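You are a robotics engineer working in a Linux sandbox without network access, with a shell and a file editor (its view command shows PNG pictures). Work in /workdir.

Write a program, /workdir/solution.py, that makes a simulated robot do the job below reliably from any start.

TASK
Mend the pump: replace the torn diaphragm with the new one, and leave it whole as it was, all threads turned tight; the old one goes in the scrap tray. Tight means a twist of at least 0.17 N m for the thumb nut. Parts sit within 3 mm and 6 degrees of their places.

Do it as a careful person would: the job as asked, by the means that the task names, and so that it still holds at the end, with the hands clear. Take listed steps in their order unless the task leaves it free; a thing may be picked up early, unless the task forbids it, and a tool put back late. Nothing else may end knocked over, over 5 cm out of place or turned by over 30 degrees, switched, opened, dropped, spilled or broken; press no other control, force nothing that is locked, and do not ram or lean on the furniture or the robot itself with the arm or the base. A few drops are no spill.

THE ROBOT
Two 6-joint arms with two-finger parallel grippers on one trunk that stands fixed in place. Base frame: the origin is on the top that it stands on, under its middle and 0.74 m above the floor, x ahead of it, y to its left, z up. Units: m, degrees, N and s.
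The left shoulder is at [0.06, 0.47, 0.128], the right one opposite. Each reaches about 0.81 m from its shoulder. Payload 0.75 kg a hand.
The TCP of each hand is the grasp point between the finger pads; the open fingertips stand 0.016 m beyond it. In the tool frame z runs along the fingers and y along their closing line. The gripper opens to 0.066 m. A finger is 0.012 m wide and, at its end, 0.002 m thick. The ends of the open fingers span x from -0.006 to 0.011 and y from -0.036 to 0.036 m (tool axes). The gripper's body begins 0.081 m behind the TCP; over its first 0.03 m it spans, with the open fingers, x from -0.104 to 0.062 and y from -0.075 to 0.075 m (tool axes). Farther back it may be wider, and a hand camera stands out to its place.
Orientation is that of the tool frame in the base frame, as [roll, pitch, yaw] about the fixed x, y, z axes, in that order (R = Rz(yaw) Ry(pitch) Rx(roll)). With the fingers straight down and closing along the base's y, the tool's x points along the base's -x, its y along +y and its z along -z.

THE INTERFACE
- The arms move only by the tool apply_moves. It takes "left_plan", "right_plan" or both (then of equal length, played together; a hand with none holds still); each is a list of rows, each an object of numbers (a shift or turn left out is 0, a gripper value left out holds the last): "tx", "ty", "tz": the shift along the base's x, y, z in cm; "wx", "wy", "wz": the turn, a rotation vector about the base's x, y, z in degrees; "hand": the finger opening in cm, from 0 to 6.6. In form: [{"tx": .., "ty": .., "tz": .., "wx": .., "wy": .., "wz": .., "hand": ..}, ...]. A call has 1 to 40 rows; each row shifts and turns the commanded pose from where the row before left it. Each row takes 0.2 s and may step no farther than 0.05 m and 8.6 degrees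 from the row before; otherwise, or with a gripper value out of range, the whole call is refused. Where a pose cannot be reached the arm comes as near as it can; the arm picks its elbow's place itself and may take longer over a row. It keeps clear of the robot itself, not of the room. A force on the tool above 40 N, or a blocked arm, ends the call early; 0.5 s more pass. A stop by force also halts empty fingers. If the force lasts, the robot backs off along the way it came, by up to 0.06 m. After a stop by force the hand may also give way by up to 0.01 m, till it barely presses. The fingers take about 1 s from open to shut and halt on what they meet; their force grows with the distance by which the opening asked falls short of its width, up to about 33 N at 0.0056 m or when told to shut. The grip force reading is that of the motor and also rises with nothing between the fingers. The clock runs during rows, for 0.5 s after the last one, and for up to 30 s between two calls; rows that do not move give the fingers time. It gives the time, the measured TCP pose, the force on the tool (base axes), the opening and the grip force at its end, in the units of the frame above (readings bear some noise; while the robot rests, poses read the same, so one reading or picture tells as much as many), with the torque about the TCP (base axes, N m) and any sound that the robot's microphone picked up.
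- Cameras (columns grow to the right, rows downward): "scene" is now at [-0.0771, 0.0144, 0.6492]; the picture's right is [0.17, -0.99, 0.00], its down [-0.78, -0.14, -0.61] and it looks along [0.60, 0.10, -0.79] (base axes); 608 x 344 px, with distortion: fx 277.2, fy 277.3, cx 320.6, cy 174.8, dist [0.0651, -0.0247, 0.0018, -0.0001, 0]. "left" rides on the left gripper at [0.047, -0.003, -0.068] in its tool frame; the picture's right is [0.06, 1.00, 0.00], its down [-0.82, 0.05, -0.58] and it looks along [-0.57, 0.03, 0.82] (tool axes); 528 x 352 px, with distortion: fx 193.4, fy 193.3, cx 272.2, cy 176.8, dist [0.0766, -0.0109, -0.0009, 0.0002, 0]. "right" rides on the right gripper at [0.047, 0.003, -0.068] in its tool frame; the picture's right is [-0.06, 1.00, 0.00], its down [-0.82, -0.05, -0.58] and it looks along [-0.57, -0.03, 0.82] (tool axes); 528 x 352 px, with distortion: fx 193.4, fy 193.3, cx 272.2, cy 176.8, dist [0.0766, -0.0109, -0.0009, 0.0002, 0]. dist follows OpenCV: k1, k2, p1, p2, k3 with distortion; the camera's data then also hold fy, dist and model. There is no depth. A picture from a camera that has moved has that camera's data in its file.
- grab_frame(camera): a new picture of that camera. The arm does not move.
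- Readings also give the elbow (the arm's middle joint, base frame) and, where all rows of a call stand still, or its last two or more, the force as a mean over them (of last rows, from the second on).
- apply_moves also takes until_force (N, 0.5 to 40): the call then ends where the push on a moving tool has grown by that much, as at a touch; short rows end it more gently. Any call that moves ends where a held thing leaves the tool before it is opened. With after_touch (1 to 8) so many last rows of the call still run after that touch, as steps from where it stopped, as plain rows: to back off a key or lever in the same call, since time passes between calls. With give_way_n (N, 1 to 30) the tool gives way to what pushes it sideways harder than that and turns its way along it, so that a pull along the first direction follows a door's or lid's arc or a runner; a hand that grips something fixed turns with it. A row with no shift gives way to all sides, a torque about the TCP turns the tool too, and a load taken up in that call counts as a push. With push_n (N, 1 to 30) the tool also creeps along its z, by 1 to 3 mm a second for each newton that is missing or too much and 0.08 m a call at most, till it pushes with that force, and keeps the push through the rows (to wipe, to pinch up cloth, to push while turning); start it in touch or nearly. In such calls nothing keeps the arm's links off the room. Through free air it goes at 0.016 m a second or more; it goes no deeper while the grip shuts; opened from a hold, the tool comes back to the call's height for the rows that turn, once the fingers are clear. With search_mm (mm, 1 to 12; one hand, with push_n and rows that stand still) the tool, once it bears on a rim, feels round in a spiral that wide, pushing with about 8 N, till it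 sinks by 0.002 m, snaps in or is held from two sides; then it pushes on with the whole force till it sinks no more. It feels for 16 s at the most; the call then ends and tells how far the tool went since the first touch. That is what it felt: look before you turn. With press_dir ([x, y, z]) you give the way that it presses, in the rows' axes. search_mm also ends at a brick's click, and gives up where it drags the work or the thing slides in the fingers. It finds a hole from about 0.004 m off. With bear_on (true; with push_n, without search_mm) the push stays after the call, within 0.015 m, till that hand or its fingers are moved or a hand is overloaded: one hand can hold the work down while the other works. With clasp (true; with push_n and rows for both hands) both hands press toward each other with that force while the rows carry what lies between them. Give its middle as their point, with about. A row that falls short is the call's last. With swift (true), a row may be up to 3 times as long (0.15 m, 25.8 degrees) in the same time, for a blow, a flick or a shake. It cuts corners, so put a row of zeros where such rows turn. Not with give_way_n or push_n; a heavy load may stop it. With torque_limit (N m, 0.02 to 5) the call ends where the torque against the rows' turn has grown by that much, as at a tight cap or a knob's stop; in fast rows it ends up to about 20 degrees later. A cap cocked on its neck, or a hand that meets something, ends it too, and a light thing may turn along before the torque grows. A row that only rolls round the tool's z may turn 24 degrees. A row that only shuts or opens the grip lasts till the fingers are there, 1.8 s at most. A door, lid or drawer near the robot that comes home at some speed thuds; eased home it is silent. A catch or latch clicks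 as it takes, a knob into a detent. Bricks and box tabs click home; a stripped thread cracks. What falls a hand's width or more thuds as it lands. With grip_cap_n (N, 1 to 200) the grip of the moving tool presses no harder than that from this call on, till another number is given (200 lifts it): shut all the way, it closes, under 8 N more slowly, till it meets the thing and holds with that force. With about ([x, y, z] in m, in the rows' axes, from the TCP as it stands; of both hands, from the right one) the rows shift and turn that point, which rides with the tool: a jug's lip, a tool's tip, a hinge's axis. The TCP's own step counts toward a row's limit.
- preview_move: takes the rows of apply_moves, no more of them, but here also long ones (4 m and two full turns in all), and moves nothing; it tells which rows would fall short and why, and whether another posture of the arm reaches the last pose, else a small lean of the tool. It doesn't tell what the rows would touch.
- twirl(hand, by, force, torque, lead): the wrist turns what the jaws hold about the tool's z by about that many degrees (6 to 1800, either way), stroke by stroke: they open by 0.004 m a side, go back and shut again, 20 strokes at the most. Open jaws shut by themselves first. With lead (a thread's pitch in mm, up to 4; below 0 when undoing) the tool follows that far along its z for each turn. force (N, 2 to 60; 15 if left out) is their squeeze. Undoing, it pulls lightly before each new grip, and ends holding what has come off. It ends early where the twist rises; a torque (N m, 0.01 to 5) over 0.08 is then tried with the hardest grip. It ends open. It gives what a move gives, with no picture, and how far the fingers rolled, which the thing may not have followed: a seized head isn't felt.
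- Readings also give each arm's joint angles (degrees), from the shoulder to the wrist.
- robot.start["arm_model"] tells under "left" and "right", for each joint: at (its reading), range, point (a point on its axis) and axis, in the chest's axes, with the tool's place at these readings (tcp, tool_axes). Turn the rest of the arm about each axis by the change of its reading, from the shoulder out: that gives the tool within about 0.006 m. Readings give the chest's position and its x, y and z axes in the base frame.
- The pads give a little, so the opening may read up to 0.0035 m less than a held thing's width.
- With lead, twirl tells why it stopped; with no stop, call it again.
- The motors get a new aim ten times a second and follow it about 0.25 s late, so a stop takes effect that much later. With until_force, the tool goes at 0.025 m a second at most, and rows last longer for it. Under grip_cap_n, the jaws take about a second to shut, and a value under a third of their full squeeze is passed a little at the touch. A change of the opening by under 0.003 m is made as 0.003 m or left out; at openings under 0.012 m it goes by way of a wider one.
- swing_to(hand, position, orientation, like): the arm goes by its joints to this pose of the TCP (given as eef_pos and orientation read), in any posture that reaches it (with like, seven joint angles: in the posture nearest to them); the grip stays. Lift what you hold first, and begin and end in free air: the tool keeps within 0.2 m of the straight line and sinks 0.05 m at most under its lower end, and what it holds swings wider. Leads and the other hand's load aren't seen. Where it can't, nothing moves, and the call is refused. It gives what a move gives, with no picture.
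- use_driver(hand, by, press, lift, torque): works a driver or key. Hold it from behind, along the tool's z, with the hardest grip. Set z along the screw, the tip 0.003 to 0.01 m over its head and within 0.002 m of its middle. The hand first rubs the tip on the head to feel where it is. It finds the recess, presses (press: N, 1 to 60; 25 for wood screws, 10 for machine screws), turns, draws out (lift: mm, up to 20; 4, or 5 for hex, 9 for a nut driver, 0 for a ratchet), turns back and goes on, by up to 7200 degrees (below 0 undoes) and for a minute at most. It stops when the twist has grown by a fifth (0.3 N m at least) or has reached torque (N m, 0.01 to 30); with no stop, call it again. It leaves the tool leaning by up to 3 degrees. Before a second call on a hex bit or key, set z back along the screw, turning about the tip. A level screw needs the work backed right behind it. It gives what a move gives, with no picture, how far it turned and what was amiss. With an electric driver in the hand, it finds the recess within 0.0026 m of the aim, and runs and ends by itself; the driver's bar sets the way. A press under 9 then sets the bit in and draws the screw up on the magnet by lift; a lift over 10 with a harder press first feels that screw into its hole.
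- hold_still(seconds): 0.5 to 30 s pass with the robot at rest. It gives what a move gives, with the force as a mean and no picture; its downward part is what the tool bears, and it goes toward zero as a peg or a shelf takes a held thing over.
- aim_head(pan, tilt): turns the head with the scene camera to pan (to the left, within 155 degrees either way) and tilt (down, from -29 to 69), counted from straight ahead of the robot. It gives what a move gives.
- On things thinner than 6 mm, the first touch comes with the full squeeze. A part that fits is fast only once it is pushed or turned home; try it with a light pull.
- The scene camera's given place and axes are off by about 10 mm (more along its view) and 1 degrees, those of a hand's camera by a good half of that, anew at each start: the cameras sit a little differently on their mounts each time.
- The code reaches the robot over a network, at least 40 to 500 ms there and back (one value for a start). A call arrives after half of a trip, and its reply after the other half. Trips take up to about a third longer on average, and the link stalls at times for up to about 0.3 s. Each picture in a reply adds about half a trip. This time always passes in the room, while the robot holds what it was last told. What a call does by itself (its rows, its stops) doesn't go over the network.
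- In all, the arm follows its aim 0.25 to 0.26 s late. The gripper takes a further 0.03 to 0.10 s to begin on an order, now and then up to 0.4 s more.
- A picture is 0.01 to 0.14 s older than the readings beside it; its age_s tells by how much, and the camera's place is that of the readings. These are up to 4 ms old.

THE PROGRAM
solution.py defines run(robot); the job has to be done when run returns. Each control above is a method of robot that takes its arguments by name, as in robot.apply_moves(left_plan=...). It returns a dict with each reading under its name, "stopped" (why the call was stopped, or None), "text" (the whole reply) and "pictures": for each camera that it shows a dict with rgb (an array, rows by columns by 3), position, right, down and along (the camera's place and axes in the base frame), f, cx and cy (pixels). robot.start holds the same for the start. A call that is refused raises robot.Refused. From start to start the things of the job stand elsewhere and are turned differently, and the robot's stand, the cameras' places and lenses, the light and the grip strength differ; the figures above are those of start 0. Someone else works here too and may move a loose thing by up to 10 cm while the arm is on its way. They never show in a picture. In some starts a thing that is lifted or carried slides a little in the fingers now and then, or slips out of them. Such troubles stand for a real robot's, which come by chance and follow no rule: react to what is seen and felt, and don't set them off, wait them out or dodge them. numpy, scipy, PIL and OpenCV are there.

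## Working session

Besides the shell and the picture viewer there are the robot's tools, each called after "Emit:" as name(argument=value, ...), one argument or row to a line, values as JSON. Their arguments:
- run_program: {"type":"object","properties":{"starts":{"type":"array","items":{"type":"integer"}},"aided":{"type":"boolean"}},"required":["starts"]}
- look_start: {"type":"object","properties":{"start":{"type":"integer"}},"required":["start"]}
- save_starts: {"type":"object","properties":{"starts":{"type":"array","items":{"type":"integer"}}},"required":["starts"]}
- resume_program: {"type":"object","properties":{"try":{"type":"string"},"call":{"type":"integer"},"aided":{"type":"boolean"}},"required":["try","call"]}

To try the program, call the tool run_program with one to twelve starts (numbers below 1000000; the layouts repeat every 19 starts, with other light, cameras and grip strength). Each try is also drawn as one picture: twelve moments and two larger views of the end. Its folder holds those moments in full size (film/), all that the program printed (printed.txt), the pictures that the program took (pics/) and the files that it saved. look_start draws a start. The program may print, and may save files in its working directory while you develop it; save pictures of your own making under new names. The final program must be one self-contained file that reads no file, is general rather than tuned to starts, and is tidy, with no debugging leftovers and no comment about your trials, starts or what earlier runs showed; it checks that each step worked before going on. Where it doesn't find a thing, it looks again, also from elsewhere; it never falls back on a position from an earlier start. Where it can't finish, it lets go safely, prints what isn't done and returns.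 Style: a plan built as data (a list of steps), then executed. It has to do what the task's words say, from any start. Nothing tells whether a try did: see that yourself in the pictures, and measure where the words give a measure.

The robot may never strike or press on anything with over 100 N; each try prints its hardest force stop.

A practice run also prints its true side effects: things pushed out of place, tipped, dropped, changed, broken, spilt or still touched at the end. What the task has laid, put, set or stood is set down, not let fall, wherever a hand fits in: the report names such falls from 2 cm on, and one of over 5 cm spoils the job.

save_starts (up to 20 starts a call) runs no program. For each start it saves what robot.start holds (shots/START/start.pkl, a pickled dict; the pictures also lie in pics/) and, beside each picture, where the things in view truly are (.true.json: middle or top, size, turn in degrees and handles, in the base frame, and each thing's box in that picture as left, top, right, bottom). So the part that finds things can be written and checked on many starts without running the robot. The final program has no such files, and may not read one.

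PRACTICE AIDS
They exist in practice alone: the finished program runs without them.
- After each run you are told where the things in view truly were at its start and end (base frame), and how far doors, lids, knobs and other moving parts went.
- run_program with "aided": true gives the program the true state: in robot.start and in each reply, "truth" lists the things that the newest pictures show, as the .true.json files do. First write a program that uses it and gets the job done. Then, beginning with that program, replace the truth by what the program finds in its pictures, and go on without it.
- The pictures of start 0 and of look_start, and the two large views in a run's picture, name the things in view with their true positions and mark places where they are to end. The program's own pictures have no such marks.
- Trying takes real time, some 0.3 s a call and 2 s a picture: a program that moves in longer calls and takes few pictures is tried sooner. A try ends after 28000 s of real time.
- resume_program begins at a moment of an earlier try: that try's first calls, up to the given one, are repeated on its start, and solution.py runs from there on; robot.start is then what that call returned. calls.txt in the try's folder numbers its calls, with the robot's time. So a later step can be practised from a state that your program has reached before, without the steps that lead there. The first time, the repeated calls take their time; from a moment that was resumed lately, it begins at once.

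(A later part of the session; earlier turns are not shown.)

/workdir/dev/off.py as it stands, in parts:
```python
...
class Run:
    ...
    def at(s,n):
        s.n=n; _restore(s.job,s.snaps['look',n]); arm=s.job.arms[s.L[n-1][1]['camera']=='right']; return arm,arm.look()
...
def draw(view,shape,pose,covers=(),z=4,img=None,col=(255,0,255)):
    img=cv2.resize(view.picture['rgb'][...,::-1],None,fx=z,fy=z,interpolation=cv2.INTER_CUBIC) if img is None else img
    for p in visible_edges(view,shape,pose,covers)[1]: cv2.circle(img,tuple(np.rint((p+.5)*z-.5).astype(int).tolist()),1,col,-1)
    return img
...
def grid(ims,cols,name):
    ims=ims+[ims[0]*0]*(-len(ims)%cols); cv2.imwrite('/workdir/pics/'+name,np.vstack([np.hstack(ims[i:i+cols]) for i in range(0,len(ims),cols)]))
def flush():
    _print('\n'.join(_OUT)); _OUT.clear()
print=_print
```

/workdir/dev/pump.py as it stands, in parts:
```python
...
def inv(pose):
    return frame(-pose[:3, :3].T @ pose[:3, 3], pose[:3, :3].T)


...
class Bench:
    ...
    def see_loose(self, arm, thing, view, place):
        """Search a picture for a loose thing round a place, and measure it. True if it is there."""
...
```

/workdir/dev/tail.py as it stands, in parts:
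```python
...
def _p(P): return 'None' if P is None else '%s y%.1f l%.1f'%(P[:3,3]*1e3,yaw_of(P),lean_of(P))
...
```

```bash
cd /workdir; awk '$1>=304 && $1<=445' runs/054_start600/trace.txt | cut -c1-200 | grep -v 'search\|settle\|fit#' | head -130
```

```text
 304    SOUND ['heard: thud']
 305 !! scrap DROP torn diaphragm
 305 STEP back
 305 > recover
 306 > find torn diaphragm [174.9  82.3 181.1] y0.3 l0.5
 306     route left [array([106.,  89., 250.])]
 308     seated torn diaphragm False None
 308     route left [array([ 81.,  66., 220.])]
 310     seated torn diaphragm False None
 310     route left [array([100.,  42., 199.])]
 312     seated torn diaphragm False None
 312 > sight left torn diaphragm
 312     route left [array([214., 101., 210.]), array([214., 101., 109.])]
 315     track torn diaphragm [266.8 -21.9  27.9] y-38.6 l89.9 [0.67, 0.1]
 315     route left [array([202., -29., 109.])]
 317     track torn diaphragm None None
 317     track torn diaphragm [247.2  61.2  21.8] y166.8 l43.0 [0.24, 0.36]
 317     route left [array([314., -30., 109.])]
 319     track torn diaphragm None None
 319     track torn diaphragm [266.7 -23.6  27.8] y-20.9 l89.4 [0.73, 0.13]
 319     confirm torn diaphragm True
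 319 > fetch torn diaphragm left
 319 > take_up torn diaphragm left
 319 > sight left torn diaphragm
 319     route left [array([231.,  16., 109.])]
 321     track torn diaphragm [382.7  31.6  -0.5] y125.2 l28.2 [0.45, 0.17]
 321     route left [array([405.,  69., 109.])]
 323     track torn diaphragm None None
 323     track torn diaphragm [262.4 -26.   25. ] y-9.1 l89.9 [0.75, 0.1]
 323     route left [array([376.,  12., 109.])]
 325     track torn diaphragm [264.  -24.4  26.2] y16.7 l89.5 [0.8, 0.08]
 325     confirm torn diaphragm False
 325     route left [array([307.,  -5., 109.])]
 328     track torn diaphragm [265.5 -23.7  26.2] y5.2 l89.3 [1.04, 0.12]
 328     route left [array([229.,  16., 109.])]
 330     track torn diaphragm [266.3 -23.4  26.9] y129.9 l89.4 [0.08, 0.09]
 330     confirm torn diaphragm True
 330     route left [array([195., 106., 330.]), array([276., -25.,  90.])]
 334     track torn diaphragm [266.3 -23.8  27.3] y-8.0 l89.6 [0.87, 0.08]
 347     lower [ 0.7 -0.1 -0.5 -0.2 -0.3 -0.2] F[ 1.6 -1.3  0.9]
 351     track torn diaphragm [266.2 -23.9  27.3] y-6.8 l89.6 [2.64, 0.11]
 351 > shut_on left torn diaphragm
 354     grip [ -2.8   0.   17.4 -75.8  -0.4 162.7] gap 0.0536 square False world [266.4 -24.9  67.6] y-28.1 l89.8
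 354 > lay_down left left
 354     route left [array([440., 288., 330.]), array([492., 263.,  60.])]
 357     grip [ -2.6  -0.   17.  -75.8  -0.7 162.8] gap 0.0536 square False world [491.3 278.9  48.1] y119.8 l12.1
 357     covered green 0.000
 357 > set_down left
 364     lower [ 0.2 -0.5  7.8 -0.1 -0.  -0.1] F[-0.3  0.1 10.3]
 367     track torn diaphragm [491.2 277.3   4.6] y120.1 l12.0 [1.28, 0.04]
 367 > take_up torn diaphragm left
 367 > sight left torn diaphragm
 367     route left [array([443., 293., 109.])]
 369     track torn diaphragm [489.5 279.2  11.6] y29.9 l177.5 [0.05, 0.25]
 369     route left [array([459., 220., 109.])]
 371     track torn diaphragm [489.2 279.1  11.9] y30.1 l178.4 [0.06, 0.1]
 371     confirm torn diaphragm True
 371     route left [array([460., 221., 140.]), array([478., 272.,  58.])]
 375     track torn diaphragm [489.5 279.   12.5] y120.2 l179.3 [0.43, 0.38]
 380     lower [-0.3  0.1  0.3  0.  -0.1  0.1] F[ 0.5 -0.6  1.7]
 381     track torn diaphragm [489.6 278.9  12.7] y30.2 l179.4 [0.07, 0.08]
 381 > shut_on left torn diaphragm
 384     grip [ -0.6   0.   11.4 168.6   0.2 -61.8] gap 0.0536 square False world [490.9 278.8  55.1] y30.9 l179.3
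 384 > lay_down left left
 384     route left [array([504., 277., 210.]), array([504., 277.,  86.])]
 387     grip [ -0.5   0.   11.5 168.5   0.1 -62. ] gap 0.0536 square False world [495.8 284.5  73.5] y34.1 l96.3
 387     covered green 0.000
 387 > set_down left
 393     lower [-0.6 -0.2 13.7 -0.6  0.2 -0.3] F[ 1.3  1.6 13.7]
 396     track torn diaphragm None None
 396     track torn diaphragm [376.6 171.   11. ] y-60.8 l25.3 [0.08, 0.13]
 396 > take_up torn diaphragm left
 396 > sight left torn diaphragm
 396     route left [array([324., 188., 109.])]
 398     route left [array([400., 208., 109.])]
 400     track torn diaphragm [217.  129.6  19.9] y-36.4 l31.6 [0.06, 0.06]
 400     route left [array([181., 170., 110.])]
 402     track torn diaphragm None None
 402     track torn diaphragm [286.7 164.2  11.3] y86.2 l33.9 [0.21, 0.43]
 402     route left [array([180., 170., 140.]), array([160.,  96., 109.])]
 405     track torn diaphragm None None
 405     confirm torn diaphragm False
 405 !! back: the torn diaphragm is not where it was
 405 > recover
 406 > find torn diaphragm [376.6 171.   11. ] y-60.8 l25.3
 406 > sight left torn diaphragm
 406     route left [array([324., 189., 109.])]
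 408     track torn diaphragm [386.7  64.4  15.4] y61.5 l36.8 [0.05, 0.53]
 408     route left [array([332.,  28., 109.])]
 410     track torn diaphragm None None
 410     route left [array([429.,  82., 109.])]
 412     track torn diaphragm None None
 412     confirm torn diaphragm False
 412     route left [array([401., 208., 109.])]
 414     track torn diaphragm [230.1 132.7  17.9] y-43.0 l51.4 [0.19, 0.37]
 414     route left [array([195., 172., 110.])]
 416     track torn diaphragm None None
 416     track torn diaphragm [285.4 166.2  13.2] y83.0 l38.1 [0.1, 0.1]
 416     route left [array([173.,  98., 109.])]
 418     track torn diaphragm None None
 418     confirm torn diaphragm False
 418     route left [array([343., 114., 109.])]
 420     track torn diaphragm [487.6 279.8  27.1] y-104.6 l90.5 [0.25, 0.2]
 420     route left [array([439., 296., 109.])]
 422     track torn diaphragm None None
 422     track torn diaphragm [485.9 279.1  28.6] y118.9 l88.7 [0.05, 0.22]
 422     confirm torn diaphragm True
 422 > fetch torn diaphragm left
 422 > take_up torn diaphragm left
 422 > sight left torn diaphragm
 422     route left [array([437., 295., 109.])]
 424     track torn diaphragm [486.  279.5  27.9] y118.7 l88.9 [0.07, 0.21]
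 424     route left [array([456., 221., 109.])]
 426     track torn diaphragm [486.6 279.2  26.9] y-42.0 l89.2 [0.05, 0.05]
 426     confirm torn diaphragm True
 426     route left [array([503., 277., 260.]), array([503., 277.,  85.])]
 430     track torn diaphragm None None
 430 !! back: the torn diaphragm does not lie as it did
 430 > recover
 431 > fetch torn diaphragm left
 431 > take_up torn diaphragm left
 431 > sight left torn diaphragm
 431     route left [array([503., 278., 260.]), array([438., 296., 109.])]
 434     track torn diaphragm [485.6 279.1  28.9] y119.5 l88.8 [0.07, 0.22]
 434     route left [array([455., 221., 109.])]
 436     track torn diaphragm [486.5 278.7  27.5] y-6.8 l89.3 [0.08, 0.06]
 436     confirm torn diaphragm True
 436     route left [array([452., 221., 260.]), array([502., 277.,  85.])]
 440     track torn diaphragm None None
 440     track torn diaphragm [371.8 251.8  23.4] y-95.0 l60.1 [0.08, 0.09]
```

```bash
cd /workdir/dev; cat > t64.py <<'E'
from off import *
import sys
R=Run('054_start600'); ims=[]
for n in (317,321,396,400,408,414,430,440):
    arm,v=R.at(n); job=R.job; t=job.torn
    ok=job.see_loose(arm,t,v,t.pose); 
    img=draw(v,t.kind.shape,inv(v.place)@t.pose,z=2) if ok else cv2.resize(v.picture['rgb'][...,::-1],None,fx=2,fy=2)
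    cv2.putText(img,str(n),(10,30),0,1,(255,255,255),2); ims.append(cv2.resize(img,None,fx=.75,fy=.75,interpolation=cv2.INTER_AREA)); print(n,ok,_p(t.pose)); flush() if n in(396,430) else _OUT.clear()
grid(ims,2,'a.png')
E
python t64.py | cut -c1-200 | grep -v search
```

```text
Traceback (most recent call last):
  File "/workdir/dev/t64.py", line 8, in <module>
    cv2.putText(img,str(n),(10,30),0,1,(255,255,255),2); ims.append(cv2.resize(img,None,fx=.75,fy=.75,interpolation=cv2.INTER_AREA)); print(n,ok,_p(t.pose)); flush() if n in(396,430) else _OUT.clear()
                                                                                                                                                 ^^
NameError: name '_p' is not defined. Did you mean: 'np'?
```

View /workdir/pics/a.png

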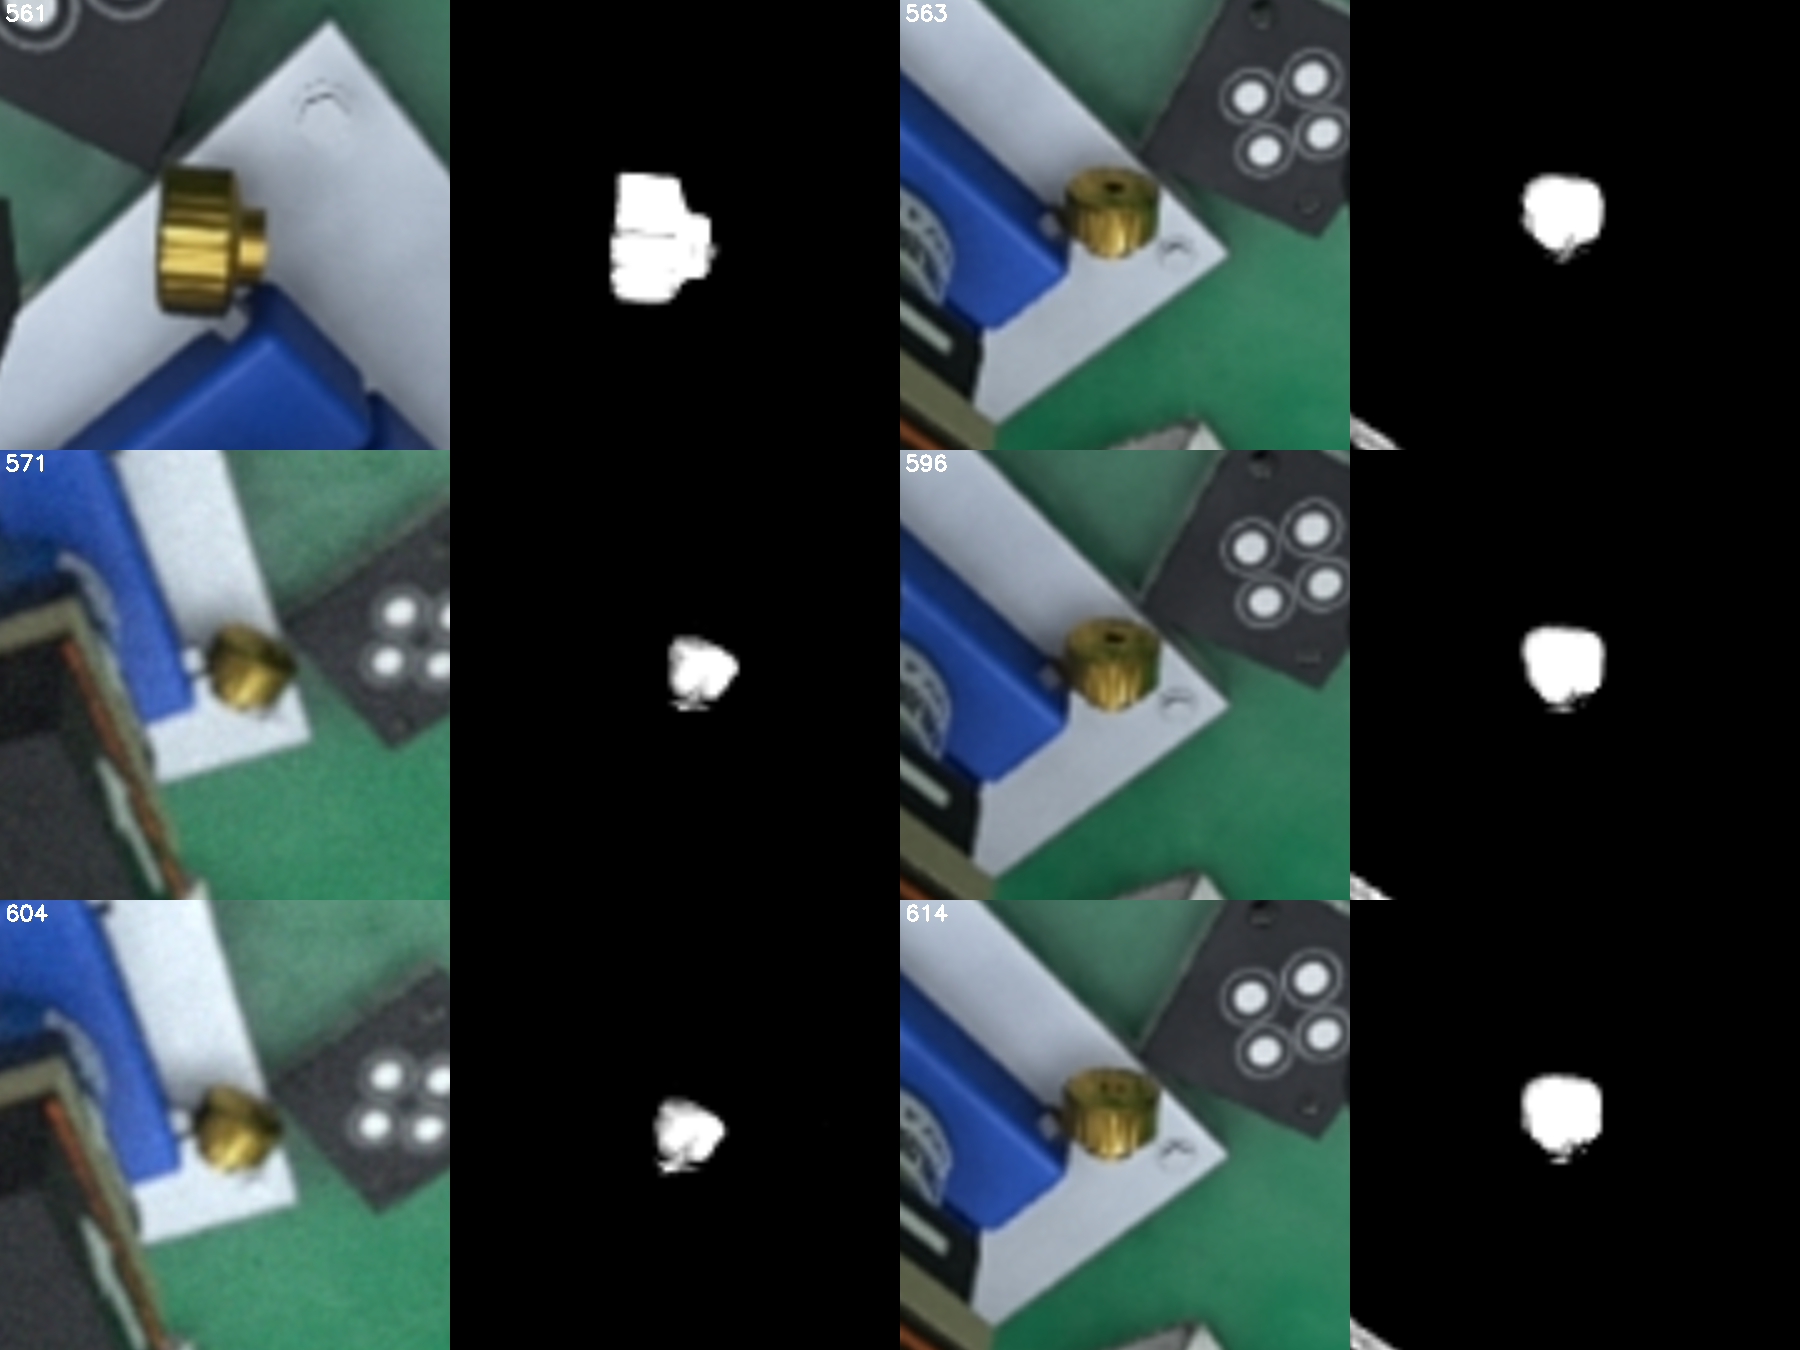

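```bash
cd /workdir/dev; sed -i '1a from off import _p,_OUT' t64.py; python t64.py | cut -c1-200 | grep -v search
```

```text
317 True [247.2  61.2  21.8] y166.8 l43.0
321 True [382.7  31.6  -0.5] y125.2 l28.2
396 True [376.6 171.   11. ] y-60.8 l25.3
   0       fit#24 q0.75 [ 5.  -1.7  1.6 -3.8 -1.2 -0.9]
   0       fit#25 q0.62 [ 2.5 -0.1  5.  -1.3 -0.2 -0.8]
   0       fit#26 q0.64 [ 6.6  4.6  0.8 10.  -3.1  2.7]
   0       fit#27 q0.61 [-1.1  2.3 -2.1  9.2  2.2 -0.7]
   0       fit#28 q0.53 [ -1.4 -11.9  -3.9   8.8   0.2   0.5]
   0       fit#29 q0.59 [ -4.9   1.5   1.6 -12.5  -1.2  -9.3]
   0       fit#30 q0.59 [-1.3 -1.6  0.3 -4.5 -2.2 -3.9]
   0       fit#31 q0.52 [  1.4  -1.9   1.2  12.  -15.9  -4.5]
   0       fit#32 q0.39 [ 1.4  0.2 -0.1  0.9  0.9  1.1]
   0       fit#33 q0.75 [-1.3  0.5 -0.1 -0.7  0.9 -2.3]
   0     track torn diaphragm [376.6 171.   11. ] y-60.8 l25.3 [0.08, 0.13]
400 True [217.  129.6  19.9] y-36.4 l31.6
408 True [386.7  64.4  15.4] y61.5 l36.8
414 True [230.1 132.7  17.9] y-43.0 l51.4
430 False [486.6 279.2  26.9] y-42.0 l89.2
   0       fit#49 q0.49 [ 3.3 -1.1 -1.2  9.6 -2.9  3.6]
   0       fit#50 q0.34 [ 7.4  1.9  5.3  5.2 -1.9 12.5]
   0       fit#51 q0.26 [ 6.3 -0.3 -4.2  3.   7.4 -4.1]
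   0       fit#52 q0.40 [ 3.8 -0.2  0.5  0.1 -0.2 -1. ]
440 True [371.8 251.8  23.4] y-95.0 l60.1
```

View /workdir/pics/a.png

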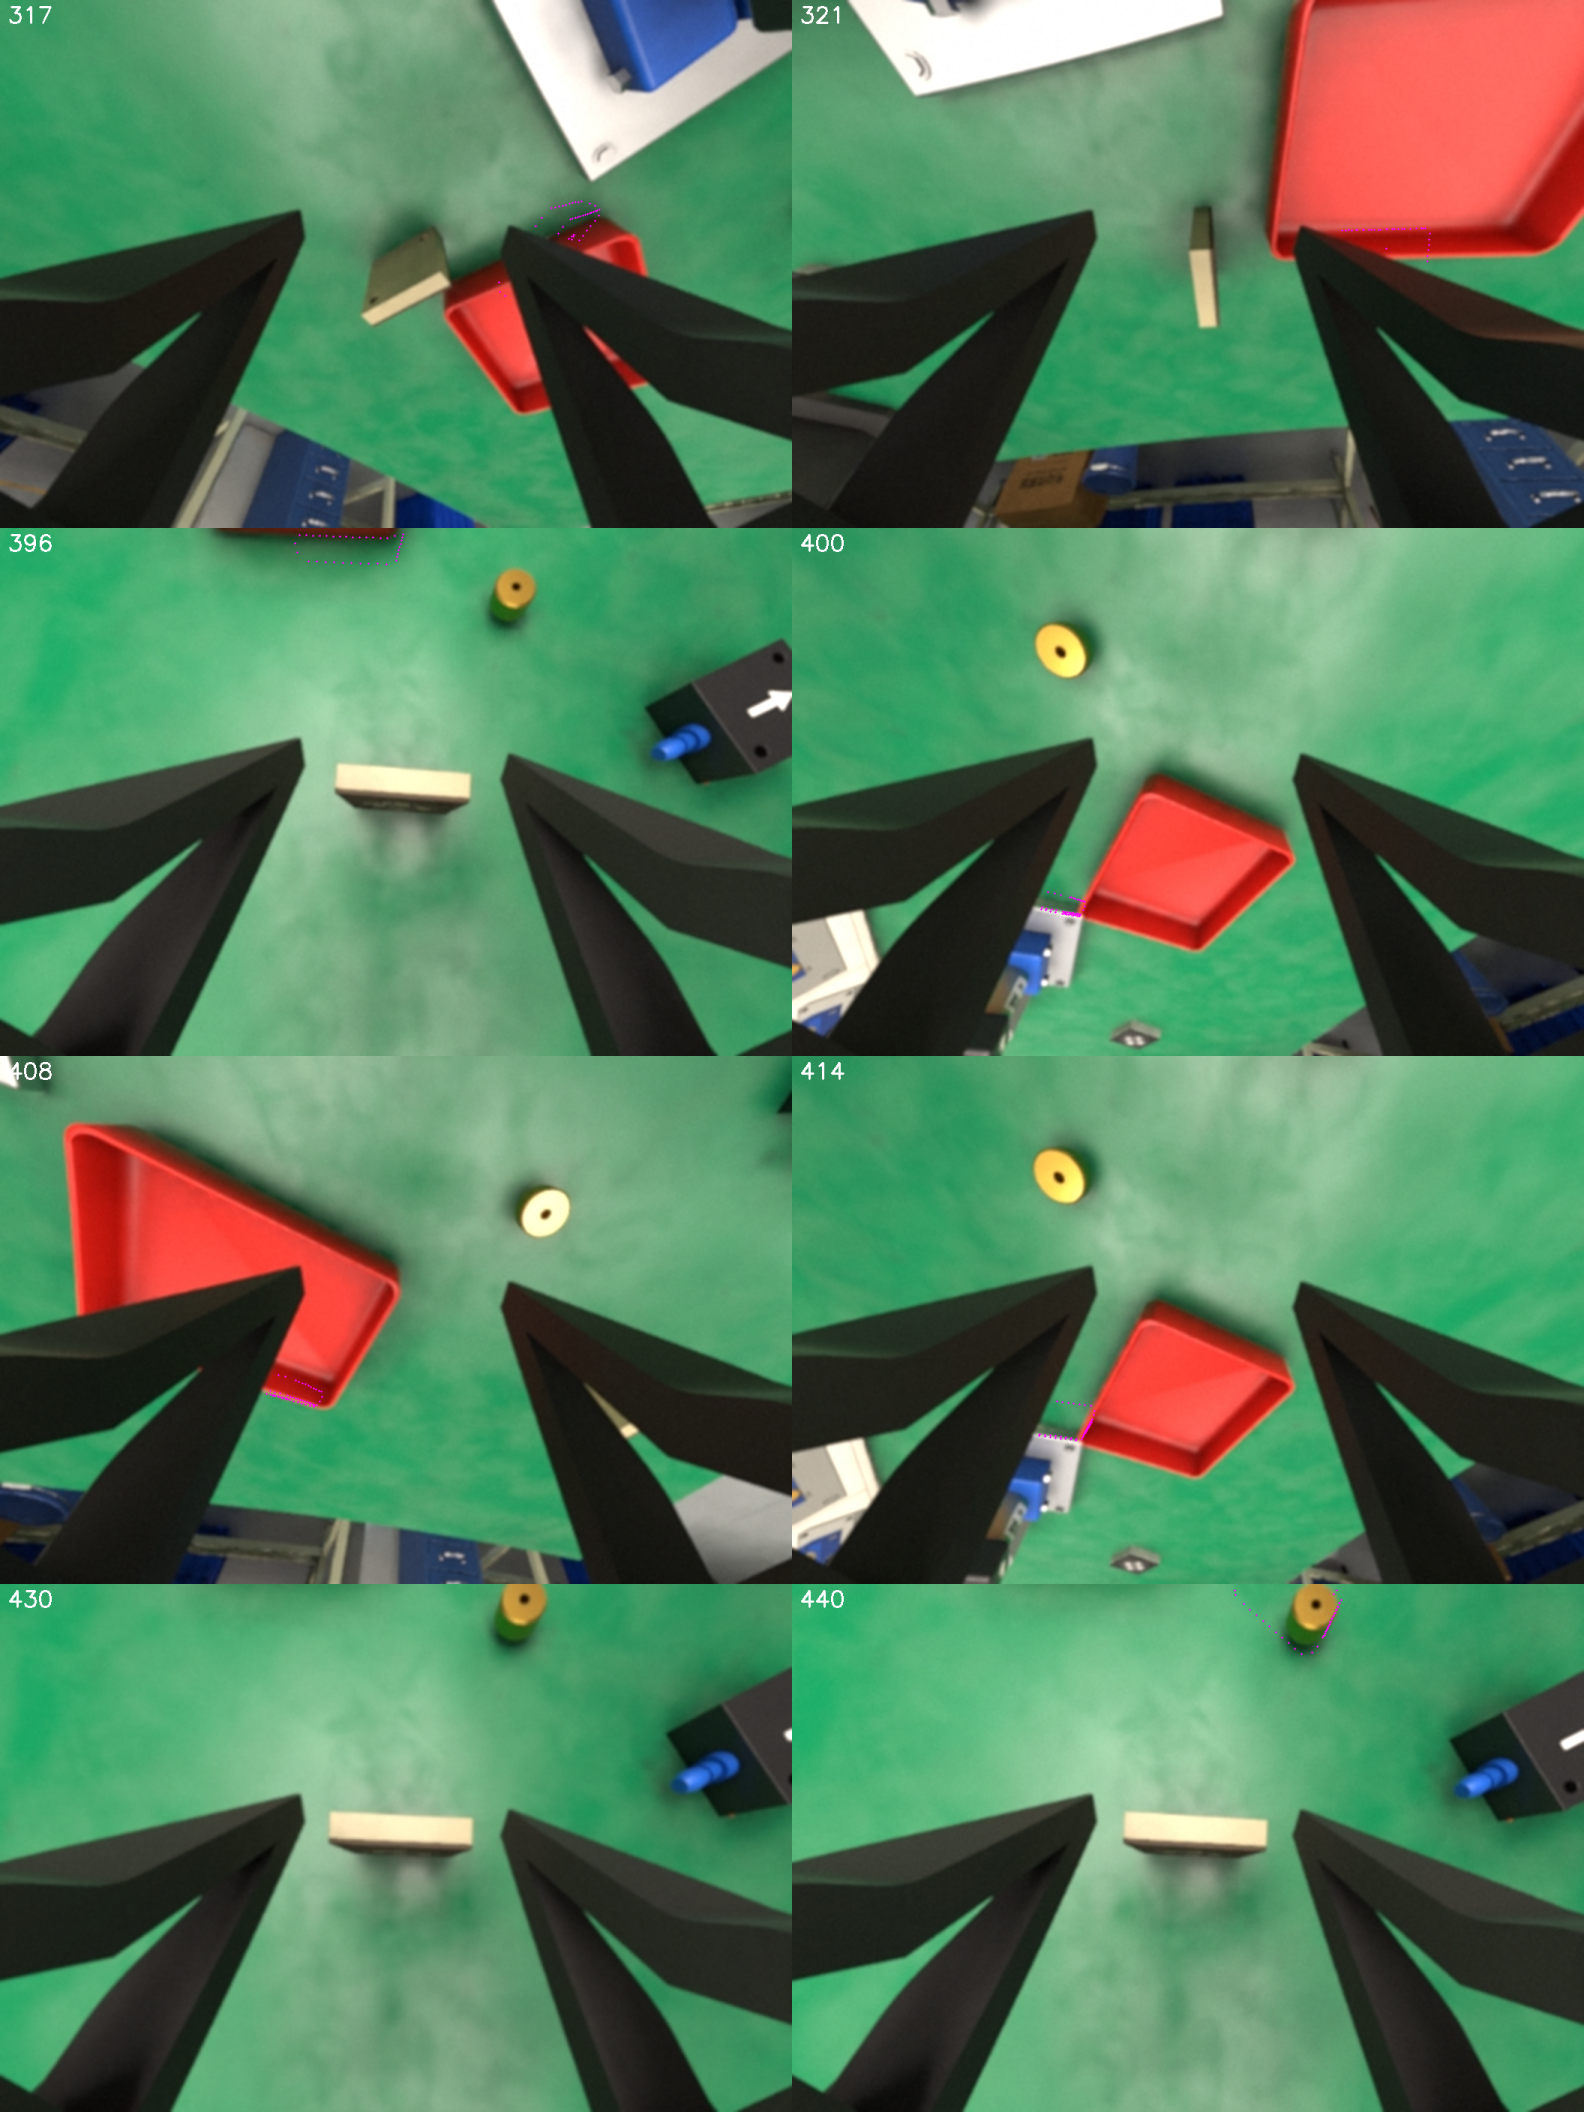

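```bash
cd /workdir; awk '$1>=499 && $1<=620' runs/054_start607/trace.txt | cut -c1-200 | grep -v 'search\|fit#' | head -100; awk '$1>=818 && $1<=946' runs/054_start609/trace.txt | cut -c1-200 | grep -v 'search\|fit#\|route' | head -50
```

```text
 499    SOUND ['heard: thud']
 500 !! fit DROP new diaphragm
 500 STEP back
 500 > recover
 502 > find new diaphragm [109.8  59.7 166.3] y44.3 l0.6
 502     route left [array([114.,  86., 249.])]
 504     seated new diaphragm False None
 504     route left [array([ 88.,  63., 219.])]
 506     seated new diaphragm False None
 506     route left [array([107.,  40., 198.])]
 508     seated new diaphragm False None
 508 > sight left new diaphragm
 508     route left [array([115., 114., 210.]), array([115., 114., 109.])]
 511     track new diaphragm [-18.5 -78.1  20. ] y68.2 l44.4 [0.1, 0.14]
 511     route left [array([115., 115., 140.]), array([108., -10., 218.])]
 514     track new diaphragm None None
 514     track new diaphragm [120.7  54.6 128.5] y-157.3 l12.1 [0.03, 1.07]
 514     confirm new diaphragm False
 514     route left [array([170.,  59., 140.]), array([170.,  59., 109.])]
 517     route left [array([169.,  59., 210.]), array([ 95.,  58., 210.]), array([ 95.,  58., 169.])]
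 521     track new diaphragm [120.7  54.5 128.8] y22.5 l11.4 [1.5, 0.05]
 521     route left [array([ 95.,  60., 210.]), array([173.,  82., 210.]), array([173.,  82., 140.]), array([173.,  82., 109.])]
 526     track new diaphragm [120.4  54.5 129.2] y22.6 l11.2 [2.19, 0.09]
 526     confirm new diaphragm True
 526 > fetch new diaphragm left
 526 > take_up new diaphragm left
 526 > sight left new diaphragm
 526     route left [array([173.,  82., 109.])]
 528     track new diaphragm [ 53.6 191.4  30.4] y139.4 l135.4 [0.11, 0.07]
 528     route left [array([173.,  82., 210.]), array([ 13., 111., 169.])]
 531     track new diaphragm None None
 531     track new diaphragm [120.9  54.  129.2] y-157.3 l11.0 [0.04, 0.85]
 531     route left [array([ 49., 207., 169.])]
 533     track new diaphragm [120.7  53.9 129.5] y-157.2 l11.2 [0.04, 1.74]
 533     confirm new diaphragm False
 533     route left [array([119., 176., 220.]), array([153.,   6., 140.]), array([153.,   6., 108.])]
 537 > sight right new diaphragm
 537     route left [array([303., 475., 334.])]
 539     route right [array([123.,   1., 108.])]
 541     route right [array([120.,  -2., 140.]), array([119.,  -2., 210.]), array([178.,  55., 108.])]
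 545 !! back: the new diaphragm is not where it was
 545 > recover
 546 > find new diaphragm [120.4  54.5 129.2] y22.6 l11.2
 546     route right [array([ 302., -472.,  334.])]
 547     route left [array([114.,  86., 249.])]
 549     seated new diaphragm False None
 549     route left [array([ 88.,  63., 219.])]
 551     seated new diaphragm False None
 551     route left [array([107.,  40., 198.])]
 553     seated new diaphragm False None
 553 > sight left new diaphragm
 553     route left [array([173.,  82., 210.]), array([173.,  82., 109.])]
 556     track new diaphragm [ 54.7 193.1  30.1] y139.2 l135.3 [0.13, 0.11]
 556     route left [array([174.,  80., 210.]), array([ 15., 113., 169.])]
 559     track new diaphragm None None
 559     track new diaphragm [120.8  53.9 129.7] y22.5 l11.4 [0.8, 0.04]
 559     route left [array([ 50., 208., 169.])]
 561     track new diaphragm [120.9  53.9 129.5] y22.6 l11.4 [1.51, 0.03]
 561     confirm new diaphragm False
 561     route left [array([119., 176., 220.]), array([153.,   6., 140.]), array([153.,   6., 108.])]
 565     track new diaphragm [130.   61.4 161.4] y24.9 l91.7 [0.48, 0.7]
 565     route left [array([207., 121., 330.]), array([213., 107., 169.])]
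 568     track new diaphragm None None
 568     track new diaphragm [120.2  54.4 128.7] y-157.8 l12.0 [1.7, 0.05]
 568     confirm new diaphragm True
 568 > fetch new diaphragm left
 568 > take_up new diaphragm left
 568 > sight left new diaphragm
 568     route left [array([180.,  54., 109.])]
 570     route left [array([125., 109., 210.]), array([125., 109., 109.])]
 571    STOPPED apply_moves stopped in row 6 (left hand): the force on the tool passed its limit at 53 N (the readings are from after the stop); the commanded pose is now the measured one
 571 !! back: the left arm was stopped: stopped in row 6 (left hand): the force on the tool passed its limit at 53 N (the readings are from after the stop); the commanded pose is now the measured one
 571 > recover
 574 > find new diaphragm [120.2  54.4 128.7] y-157.8 l12.0
 574     route left [array([114.,  87., 249.])]
 576     seated new diaphragm False None
 576     route left [array([ 88.,  63., 219.])]
 578     seated new diaphragm False None
 578     route left [array([107.,  40., 198.])]
 580     seated new diaphragm False None
 580 > sight left new diaphragm
 580     route left [array([180.,  54., 210.]), array([180.,  54., 108.])]
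 584     track new diaphragm [  8.6 -16.1  32.4] y-161.4 l142.8 [0.36, 0.3]
 584     route left [array([180.,  55., 210.]), array([ 13., 121., 260.]), array([ 13., 121., 219.])]
 588     track new diaphragm None None
 588     route left [array([ 84., 103., 219.])]
 590     track new diaphragm None None
 590     track new diaphragm [121.1  54.7 129.3] y22.5 l12.3 [0.74, 0.03]
 590     confirm new diaphragm False
 590     route left [array([125., 109., 140.]), array([125., 109., 109.])]
 593     track new diaphragm [117.8  72.1 146.8] y115.3 l23.9 [0.84, 0.72]
 593     route left [array([168., 190., 220.]), array([213.,  72., 168.])]
 596     track new diaphragm None None
 596     track new diaphragm [ 28.8 -28.1  22.4] y27.2 l100.3 [0.97, 0.14]
 596     route left [array([ 93.,  70., 219.])]
 598     track new diaphragm None None
 598     track new diaphragm [120.8  54.3 128.4] y22.9 l11.2 [1.3, 0.05]
 598     confirm new diaphragm True
 598 > fetch new diaphragm left
 598 > take_up new diaphragm left
 819 !! fit DROP new diaphragm
 819 STEP back
 819 > recover
 821 > find new diaphragm [145.9  90.6 169.8] y-135.7 l0.7
 823     seated new diaphragm False None
 825     seated new diaphragm False None
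 827     seated new diaphragm False None
 827 > sight left new diaphragm
 830     track new diaphragm [137.8 228.2  18.5] y-77.6 l54.9 [1.76, 0.83]
 832     track new diaphragm None None
 834     track new diaphragm None None
 834     track new diaphragm [227.5 268.1  24.3] y116.6 l59.4 [0.33, 0.63]
 834     confirm new diaphragm False
 841     track new diaphragm [112.6  65.  160. ] y34.9 l82.0 [0.11, 0.19]
 844     track new diaphragm None None
 847     track new diaphragm None None
 847     track new diaphragm [144.7  91.7  98.9] y44.0 l0.3 [2.17, 0.05]
 847     confirm new diaphragm False
 858 > sight left new diaphragm
 860 > sight left new diaphragm
 862     track new diaphragm [154.  179.9  -0.3] y10.1 l11.8 [0.19, 0.15]
 865     track new diaphragm None None
 867     track new diaphragm None None
 867     track new diaphragm [176.3 297.7  21.6] y79.2 l46.1 [0.07, 0.07]
 867     confirm new diaphragm False
 867 > sight left new diaphragm
 870     track new diaphragm [117.  308.5  25. ] y38.0 l91.7 [0.26, 0.16]
 873     track new diaphragm None None
 873     track new diaphragm [224.6 242.4  24.6] y8.9 l63.9 [0.13, 0.17]
 877     track new diaphragm None None
 877     confirm new diaphragm False
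 877 > sight left new diaphragm
 879     track new diaphragm [-14.2   6.7  24.9] y173.8 l118.8 [0.29, 0.32]
 882     track new diaphragm None None
 882     track new diaphragm [13.9 21.  29.8] y-107.9 l115.9 [0.23, 0.08]
 882     confirm new diaphragm False
 882 > sight right new diaphragm
 885 > sight right new diaphragm
 887 > sight left new diaphragm
 890 > sight left new diaphragm
 892 > sight left new diaphragm
 894     track new diaphragm [128.1 309.5  -1.3] y37.1 l3.3 [0.37, 0.15]
 897     track new diaphragm None None
 902     track new diaphragm None None
 902     track new diaphragm [ 32.5 357.4  19.1] y139.7 l45.7 [0.05, 0.36]
 902     confirm new diaphragm False
 902 > sight left new diaphragm
 902 > sight left new diaphragm
 906     track new diaphragm [-102.1  244.8   13.5] y131.9 l177.5 [0.02, 0.04]
 910     track new diaphragm None None
```

```bash
cd /workdir; awk '$1>=895 && $1<=930' runs/054_start606/trace.txt | cut -c1-200 | grep -v 'search' | head -70;  awk '$1>=1065 && $1<=1120' runs/054_start611/trace.txt | cut -c1-200 | grep -v 'search\|fit#' | head -50
```

```text
 895    SOUND ['heard: thud']
 896 !! fit DROP head
 896 STEP back
 896 > recover
 898 > find head [350.9 -60.  162. ] y-88.7 l0.8
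 898     route right [array([345., -96., 249.])]
 900       fit#301 q0.95 [-0.2 -0.3 -0.3 -0.   0.   0. ]
 900       fit#302 q0.45 [-0.2 -0.5 -0.1  0.5  0.1  0. ]
 900     seated head False None
 900     route right [array([379., -97., 219.])]
 902       fit#303 q0.90 [-0.4 -0.4 -0.1 -0.   0.   0. ]
 902       fit#304 q0.37 [-0.2  0.1 -0.1 -0.7 -0.  -0.1]
 902     seated head False None
 902     route right [array([381., -67., 199.])]
 904       fit#305 q0.92 [-0.3 -0.3 -0.3 -0.1  0.   0. ]
 904       fit#306 q0.43 [ 0.4  0.2 -0.1  0.1  0.6 -0. ]
 904     seated head False None
 904 > sight right head
 904     route right [array([ 335., -114.,  210.]), array([ 335., -114.,  109.])]
 907       fit#307 q0.78 [-4.1  3.6  2.8 13.4 11.2  1.1]
 907       fit#308 q0.77 [-7.  -3.8 -6.7 -0.3 11.   9.6]
 907       fit#309 q0.27 [-0.3 -7.3  3.1  7.6  0.9 14.8]
 907       fit#310 q0.41 [-1.8  2.4  1.6 10.2  0.   4.4]
 907       fit#311 q0.36 [ 7.5 -2.7  6.5  5.  -5.2 -1.9]
 907       fit#312 q0.36 [ 2.4 -4.5 -1.5 -9.5 -2.3  2.9]
 907       fit#313 q0.62 [ 7.  -2.1  6.4 -4.7 -2.7 -2.9]
 907       fit#314 q0.81 [-1.8 -0.1 -0.   0.1  0.2  2.2]
 907     track head [ 298.5 -125.    22.8] y-88.6 l88.8 [3.74, 3.73]
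 907     route right [array([ 255., -130.,  109.])]
 909       fit#315 q0.27 [-5.2  0.3 -0.2 -0.1 -0.3 -4.8]
 909     track head None None
 909       fit#316 q0.47 [ 0.2 -1.1  5.8  4.2 -6.8  0.7]
 909       fit#317 q0.70 [-10.1   4.1   4.5   4.5  -1.2   5.5]
 909       fit#318 q0.72 [-0.3  0.4  0.3  1.1  0.4 -0.5]
 909     track head [301.1 -80.1 160.4] y-171.1 l95.5 [4.5, 4.8]
 909     route right [array([ 210., -210.,  330.]), array([ 256., -130.,  210.]), array([ 318., -126.,  109.])]
 913       fit#319 q0.20 [ 0.6 -0.5  0.8 -0.5 -1.6 -3.4]
 913     track head None None
 913       fit#320 q0.40 [  0.8  -2.    4.5   8.6 -10.3   2.8]
 913       fit#321 q0.37 [  0.6  -1.9  11.5 -20.7  12.1   2.6]
 913       fit#322 q0.56 [ 1.   0.4 -1.2 -4.   1.1  0.8]
 913       fit#323 q0.61 [ 3.7 -7.4 -1.2 -2.9  5.3 17.6]
 913       fit#324 q0.63 [ 6.9 -2.2  1.6  2.8 -3.4 -3. ]
 913     confirm head False
 913     route right [array([ 317., -126.,  210.]), array([315., -37., 140.]), array([315., -37., 109.])]
 918       fit#325 q0.57 [ -3.1 -15.8  -3.   -0.    1.6  -2.7]
 918       fit#326 q0.77 [  0.1  10.6   4.8 -19.2  15.7   5.6]
 918       fit#327 q0.57 [  1.5 -13.   -0.6  16.3  -4.9   6.1]
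 918       fit#328 q0.88 [-2.8  2.1  0.1 -0.1 -0.1 -0.9]
 918     track head [ 256.  -182.    37.4] y-14.9 l132.7 [4.8, 4.98]
 918     route right [array([ 212., -211.,  220.]), array([ 240., -236.,  110.])]
 921       fit#329 q0.26 [-0.   8.   0.  -0.1 -0.1  2.6]
 921     track head None None
 921       fit#330 q0.44 [-6.   2.5  6.3  6.9 18.3  0.8]
 921     route right [array([ 314., -217.,  109.])]
 923       fit#331 q0.38 [23.8 -2.7  0.2 -9.2 14.2  7.4]
 923     track head None None
 923       fit#332 q0.35 [-4.4  2.5  1.   2.   2.3  4.1]
 923       fit#333 q0.39 [ 4.5  3.8  2.8 12.5 -9.5  2.9]
 923       fit#334 q0.30 [ 5.3  4.4  1.3 15.4  1.3  5.7]
 923     confirm head False
 923     route right [array([ 311., -200.,  330.]), array([409., -95., 109.])]
 926       fit#335 q0.47 [  1.   -4.7   9.9  10.4 -15.8  10.3]
 926       fit#336 q0.45 [-3.  -2.   7.5  5.2 -1.2  6.8]
 926       fit#337 q0.40 [ 3.  -0.9 -3.7 -0.1  5.3 -4.6]
 926       fit#338 q0.59 [12.3 -5.9 -3.1  9.2  0.3  7.9]
 926       fit#339 q0.47 [  3.    4.4  -4.2 -10.7   2.2  10.5]
 926       fit#340 q0.59 [ -3.1  -1.7  -0.4 -11.9  -6.7  17.1]
 926       fit#341 q0.38 [-6.5 -5.2 -0.6 -5.1  8.3 -1.1]
 926       fit#342 q0.42 [-7.9 -0.8  3.2  0.2  0.3  2. ]
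1066 !! fit DROP new diaphragm
1066 STEP back
1066 > recover
1068 > find new diaphragm [134.2  46.2 163.8] y-134.9 l0.3
1068     route left [array([128.,  79., 250.])]
1070     seated new diaphragm False None
1070     route left [array([105.,  55., 220.])]
1072     seated new diaphragm False None
1072     route left [array([124.,  32., 200.])]
1074     seated new diaphragm False None
1074 > sight left new diaphragm
1074     route left [array([131., 105., 210.]), array([131., 105., 110.])]
1077     track new diaphragm [ -6.3 -56.3  20.8] y-117.2 l48.9 [0.28, 0.13]
1077     route left [array([129., 105., 210.]), array([112.,  18., 220.])]
1080     track new diaphragm None None
1080     track new diaphragm [ 86.9 -29.1   4.6] y-158.2 l13.3 [0.51, 0.1]
1080     confirm new diaphragm False
1080     route left [array([ 76.,  51., 210.]), array([ 76.,  51., 110.])]
1083     track new diaphragm [ 86.8 -28.9   9.4] y21.1 l14.0 [0.73, 0.6]
1083     route left [array([ 88., 171., 330.]), array([111., -73., 110.])]
1087     track new diaphragm [ 86.9 -28.3   9.5] y21.3 l14.0 [0.37, 0.13]
1087     confirm new diaphragm True
1087 > fetch new diaphragm left
1087 > take_up new diaphragm left
1087 > sight left new diaphragm
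1087     route left [array([111., -72., 110.])]
1089     track new diaphragm [ 86.3 -27.1   7.7] y21.2 l12.5 [0.42, 0.1]
1089     route left [array([111., -74., 140.]), array([ 92., -18., 110.])]
1092     track new diaphragm [ 86.8 -27.4   8.2] y20.8 l13.2 [0.84, 0.16]
1092     confirm new diaphragm True
1092 > sight right new diaphragm
1092     route left [array([ 81., 171., 330.]), array([296., 467., 335.])]
1094     route right [array([ 95., -80., 140.]), array([ 95., -80., 108.])]
1097     track new diaphragm [ 70.3 -23.1   9.4] y21.4 l14.2 [0.69, 0.13]
1097     route right [array([170., -22., 210.]), array([170., -22., 168.])]
1100     track new diaphragm [ 70.3 -24.1  10. ] y21.3 l14.2 [0.76, 0.09]
1100     confirm new diaphragm True
1100 > sight left new diaphragm
1100     route right [array([153., -94., 330.]), array([ 304., -479.,  334.])]
1102     route left [array([ 91.,  -3., 260.]), array([ 95., -68., 110.])]
1106     track new diaphragm [ 87.2 -28.3   9.6] y-158.8 l12.3 [0.64, 0.11]
1106     route left [array([ 93., -19., 260.]), array([ 93., -19., 210.]), array([ 93., -19., 110.])]
1110     track new diaphragm [ 87.1 -28.    9.2] y-159.0 l12.8 [0.38, 0.12]
1110     confirm new diaphragm True
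1110     route left [array([ 92., -20., 210.]), array([ 82., -27.,  73.])]
1114     track new diaphragm [ 87.1 -27.9   9.2] y-159.0 l13.0 [0.62, 0.19]
1115     settle [-0.2  0.6  0.8  0.2 -0.1  0. ]
1117     lower [-0.1  0.7 18.   0.2 -0.1  0.1] F[-0.5 -1.2 10.6]
1117 !! back: the fingers stopped short on the way down
1117 > recover
```

```bash
cd /workdir/dev; cat t62.py; cat ed.py; nproc; sed -n 75,100p ../src/c_edges.py
```

```text
from off import *
import sys,time,off
cases=[(600,308,487,'torn',(217,165,6)),(600,1067,1207,'head',(350,106,18)),(600,1271,1416,'new',(302,104,25)),(601,841,914,'head',(392,193,25)),(602,1254,1418,'head',(206,133,27)),(603,620,693,'head',(194,157,27)),(604,468,684,'head',(438,251,27)),(606,373,558,'new',None),(608,314,528,'torn',(309,112,23)),(610,363,543,'torn',None),(610,716,906,'new',None),(608,708,963,'head',None)]
last=None
for s,a,b,w,c in cases[int(sys.argv[1])::2]:
    if s!=last: R=Run(f'053_start{s}'); last=s
    t=getattr(R.job,w); k=0; print('==',s,a,w,c); seen=[]
    if c is None:
        sc=next(r for m,kw,r in R.L[a:] if m=='grab_frame' and kw['camera']=='scene'); v=View(sc['pictures']['scene']); R.at(next(n for n in R.looks if n>a))
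        H=sorted(search_tipped(v,t.kind,np.array([0.25,0.1]),0.3),key=lambda h:-h[0]); H=[h for h in H if R.job.may_be(t,h[1],v)]; c=H[0][1][:3,3]*1e3; print('scene',H[0][0],c)
    c=np.array(c)/1e3
    for n in R.looks:
        if not a<n<b: continue
        arm,v=R.at(n); x,y=v.pixels(c[None])[0].astype(int)
        if not(30<x<500 and 25<y<320) or v.mask[y,x] or np.linalg.norm(v.place[:3,3]-c)>0.33 or any(np.linalg.norm(v.place[:3,3]-e)<0.04 for e in seen): continue
        seen.append(v.place[:3,3])
        t0=time.time(); H=sorted(search_tipped(v,t.kind,c[:2],0.14),key=lambda h:-h[0])
        H=[h for h in H if h[0]>0.55 and R.job.may_be(t,h[1],v)][:8]; F=[]
        for sc,P in H:
            arm.calibration.expect('loose',P,0.008,0.15)
            f=measure(v,t.kind.shape,*arm.calibration.predict('loose',arm.joints),pinned=at(t.kind.middle,circle(0.015,2)),tries=24)
            F.append((f.quality,sc,P,v.place@f.pose))
        F.sort(key=lambda f:-f[0]-0.3*f[1])
        print(n,'%.1fs'%(time.time()-t0),*['| q%.2f s%.2f l%.0f>%.0f %s'%(q,sc,lean_of(P),lean_of(Q),np.rint((carry(Q,UP*t.kind.middle)-c)*1e3).astype(int)) for q,sc,P,Q in F[:3]])
        k+=1
        if k>=5: break
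    off._OUT.clear(); off._FITS.clear()
def sub(f,a,b,n=1):
    import glob; f=glob.glob('/workdir/src/%s_*.py'%f)[0] if len(f)==1 else f
    s=open(f).read(); assert s.count(a)==n,(f,a,s.count(a)); open(f,'w').write(s.replace(a,b))
2
    def hides(self, eye, points, grow=-0.0004):
        """Which of the points lie in or behind this shape, seen from the eye."""
        ray = points - eye
        ray = np.where(np.abs(ray) < 1e-9, 1e-9, ray)
        end, hidden = 1 - 0.0012 / np.linalg.norm(ray, axis=1), np.zeros(len(points), bool)
        for centre, half in self.boxes:
            a, b = (centre - half - grow - eye) / ray, (centre + half + grow - eye) / ray
            enter, leave = np.minimum(a, b).max(1), np.maximum(a, b).min(1)
            hidden |= (enter < leave) & (enter < end) & (leave > 0)
        for centre, radius, half, axis in self.cylinders:
            flat, offset = 1 - AXES[axis], eye - centre
            square, mixed = ray ** 2 @ flat, ray @ (offset * flat)
            root = np.sqrt(np.maximum(mixed ** 2 - square * (offset ** 2 @ flat - (radius + grow) ** 2), 0))
            a, b = (-half - grow - offset[axis]) / ray[:, axis], (half + grow - offset[axis]) / ray[:, axis]
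            enter = np.maximum((-mixed - root) / square, np.minimum(a, b))
            leave = np.minimum((-mixed + root) / square, np.maximum(a, b))
            hidden |= (enter < leave) & (enter < end) & (leave > 0)
        return hidden


def visible_edges(view, shape, pose, covers):
    """Points, pixels and pixel normals of the edges of a shape at a pose in the camera's frame."""
    eye = inv(pose)[:3, 3]
    points, along = shape.outline(eye)
    seen = carry(pose, points)
    pixels = view.project(seen)
```

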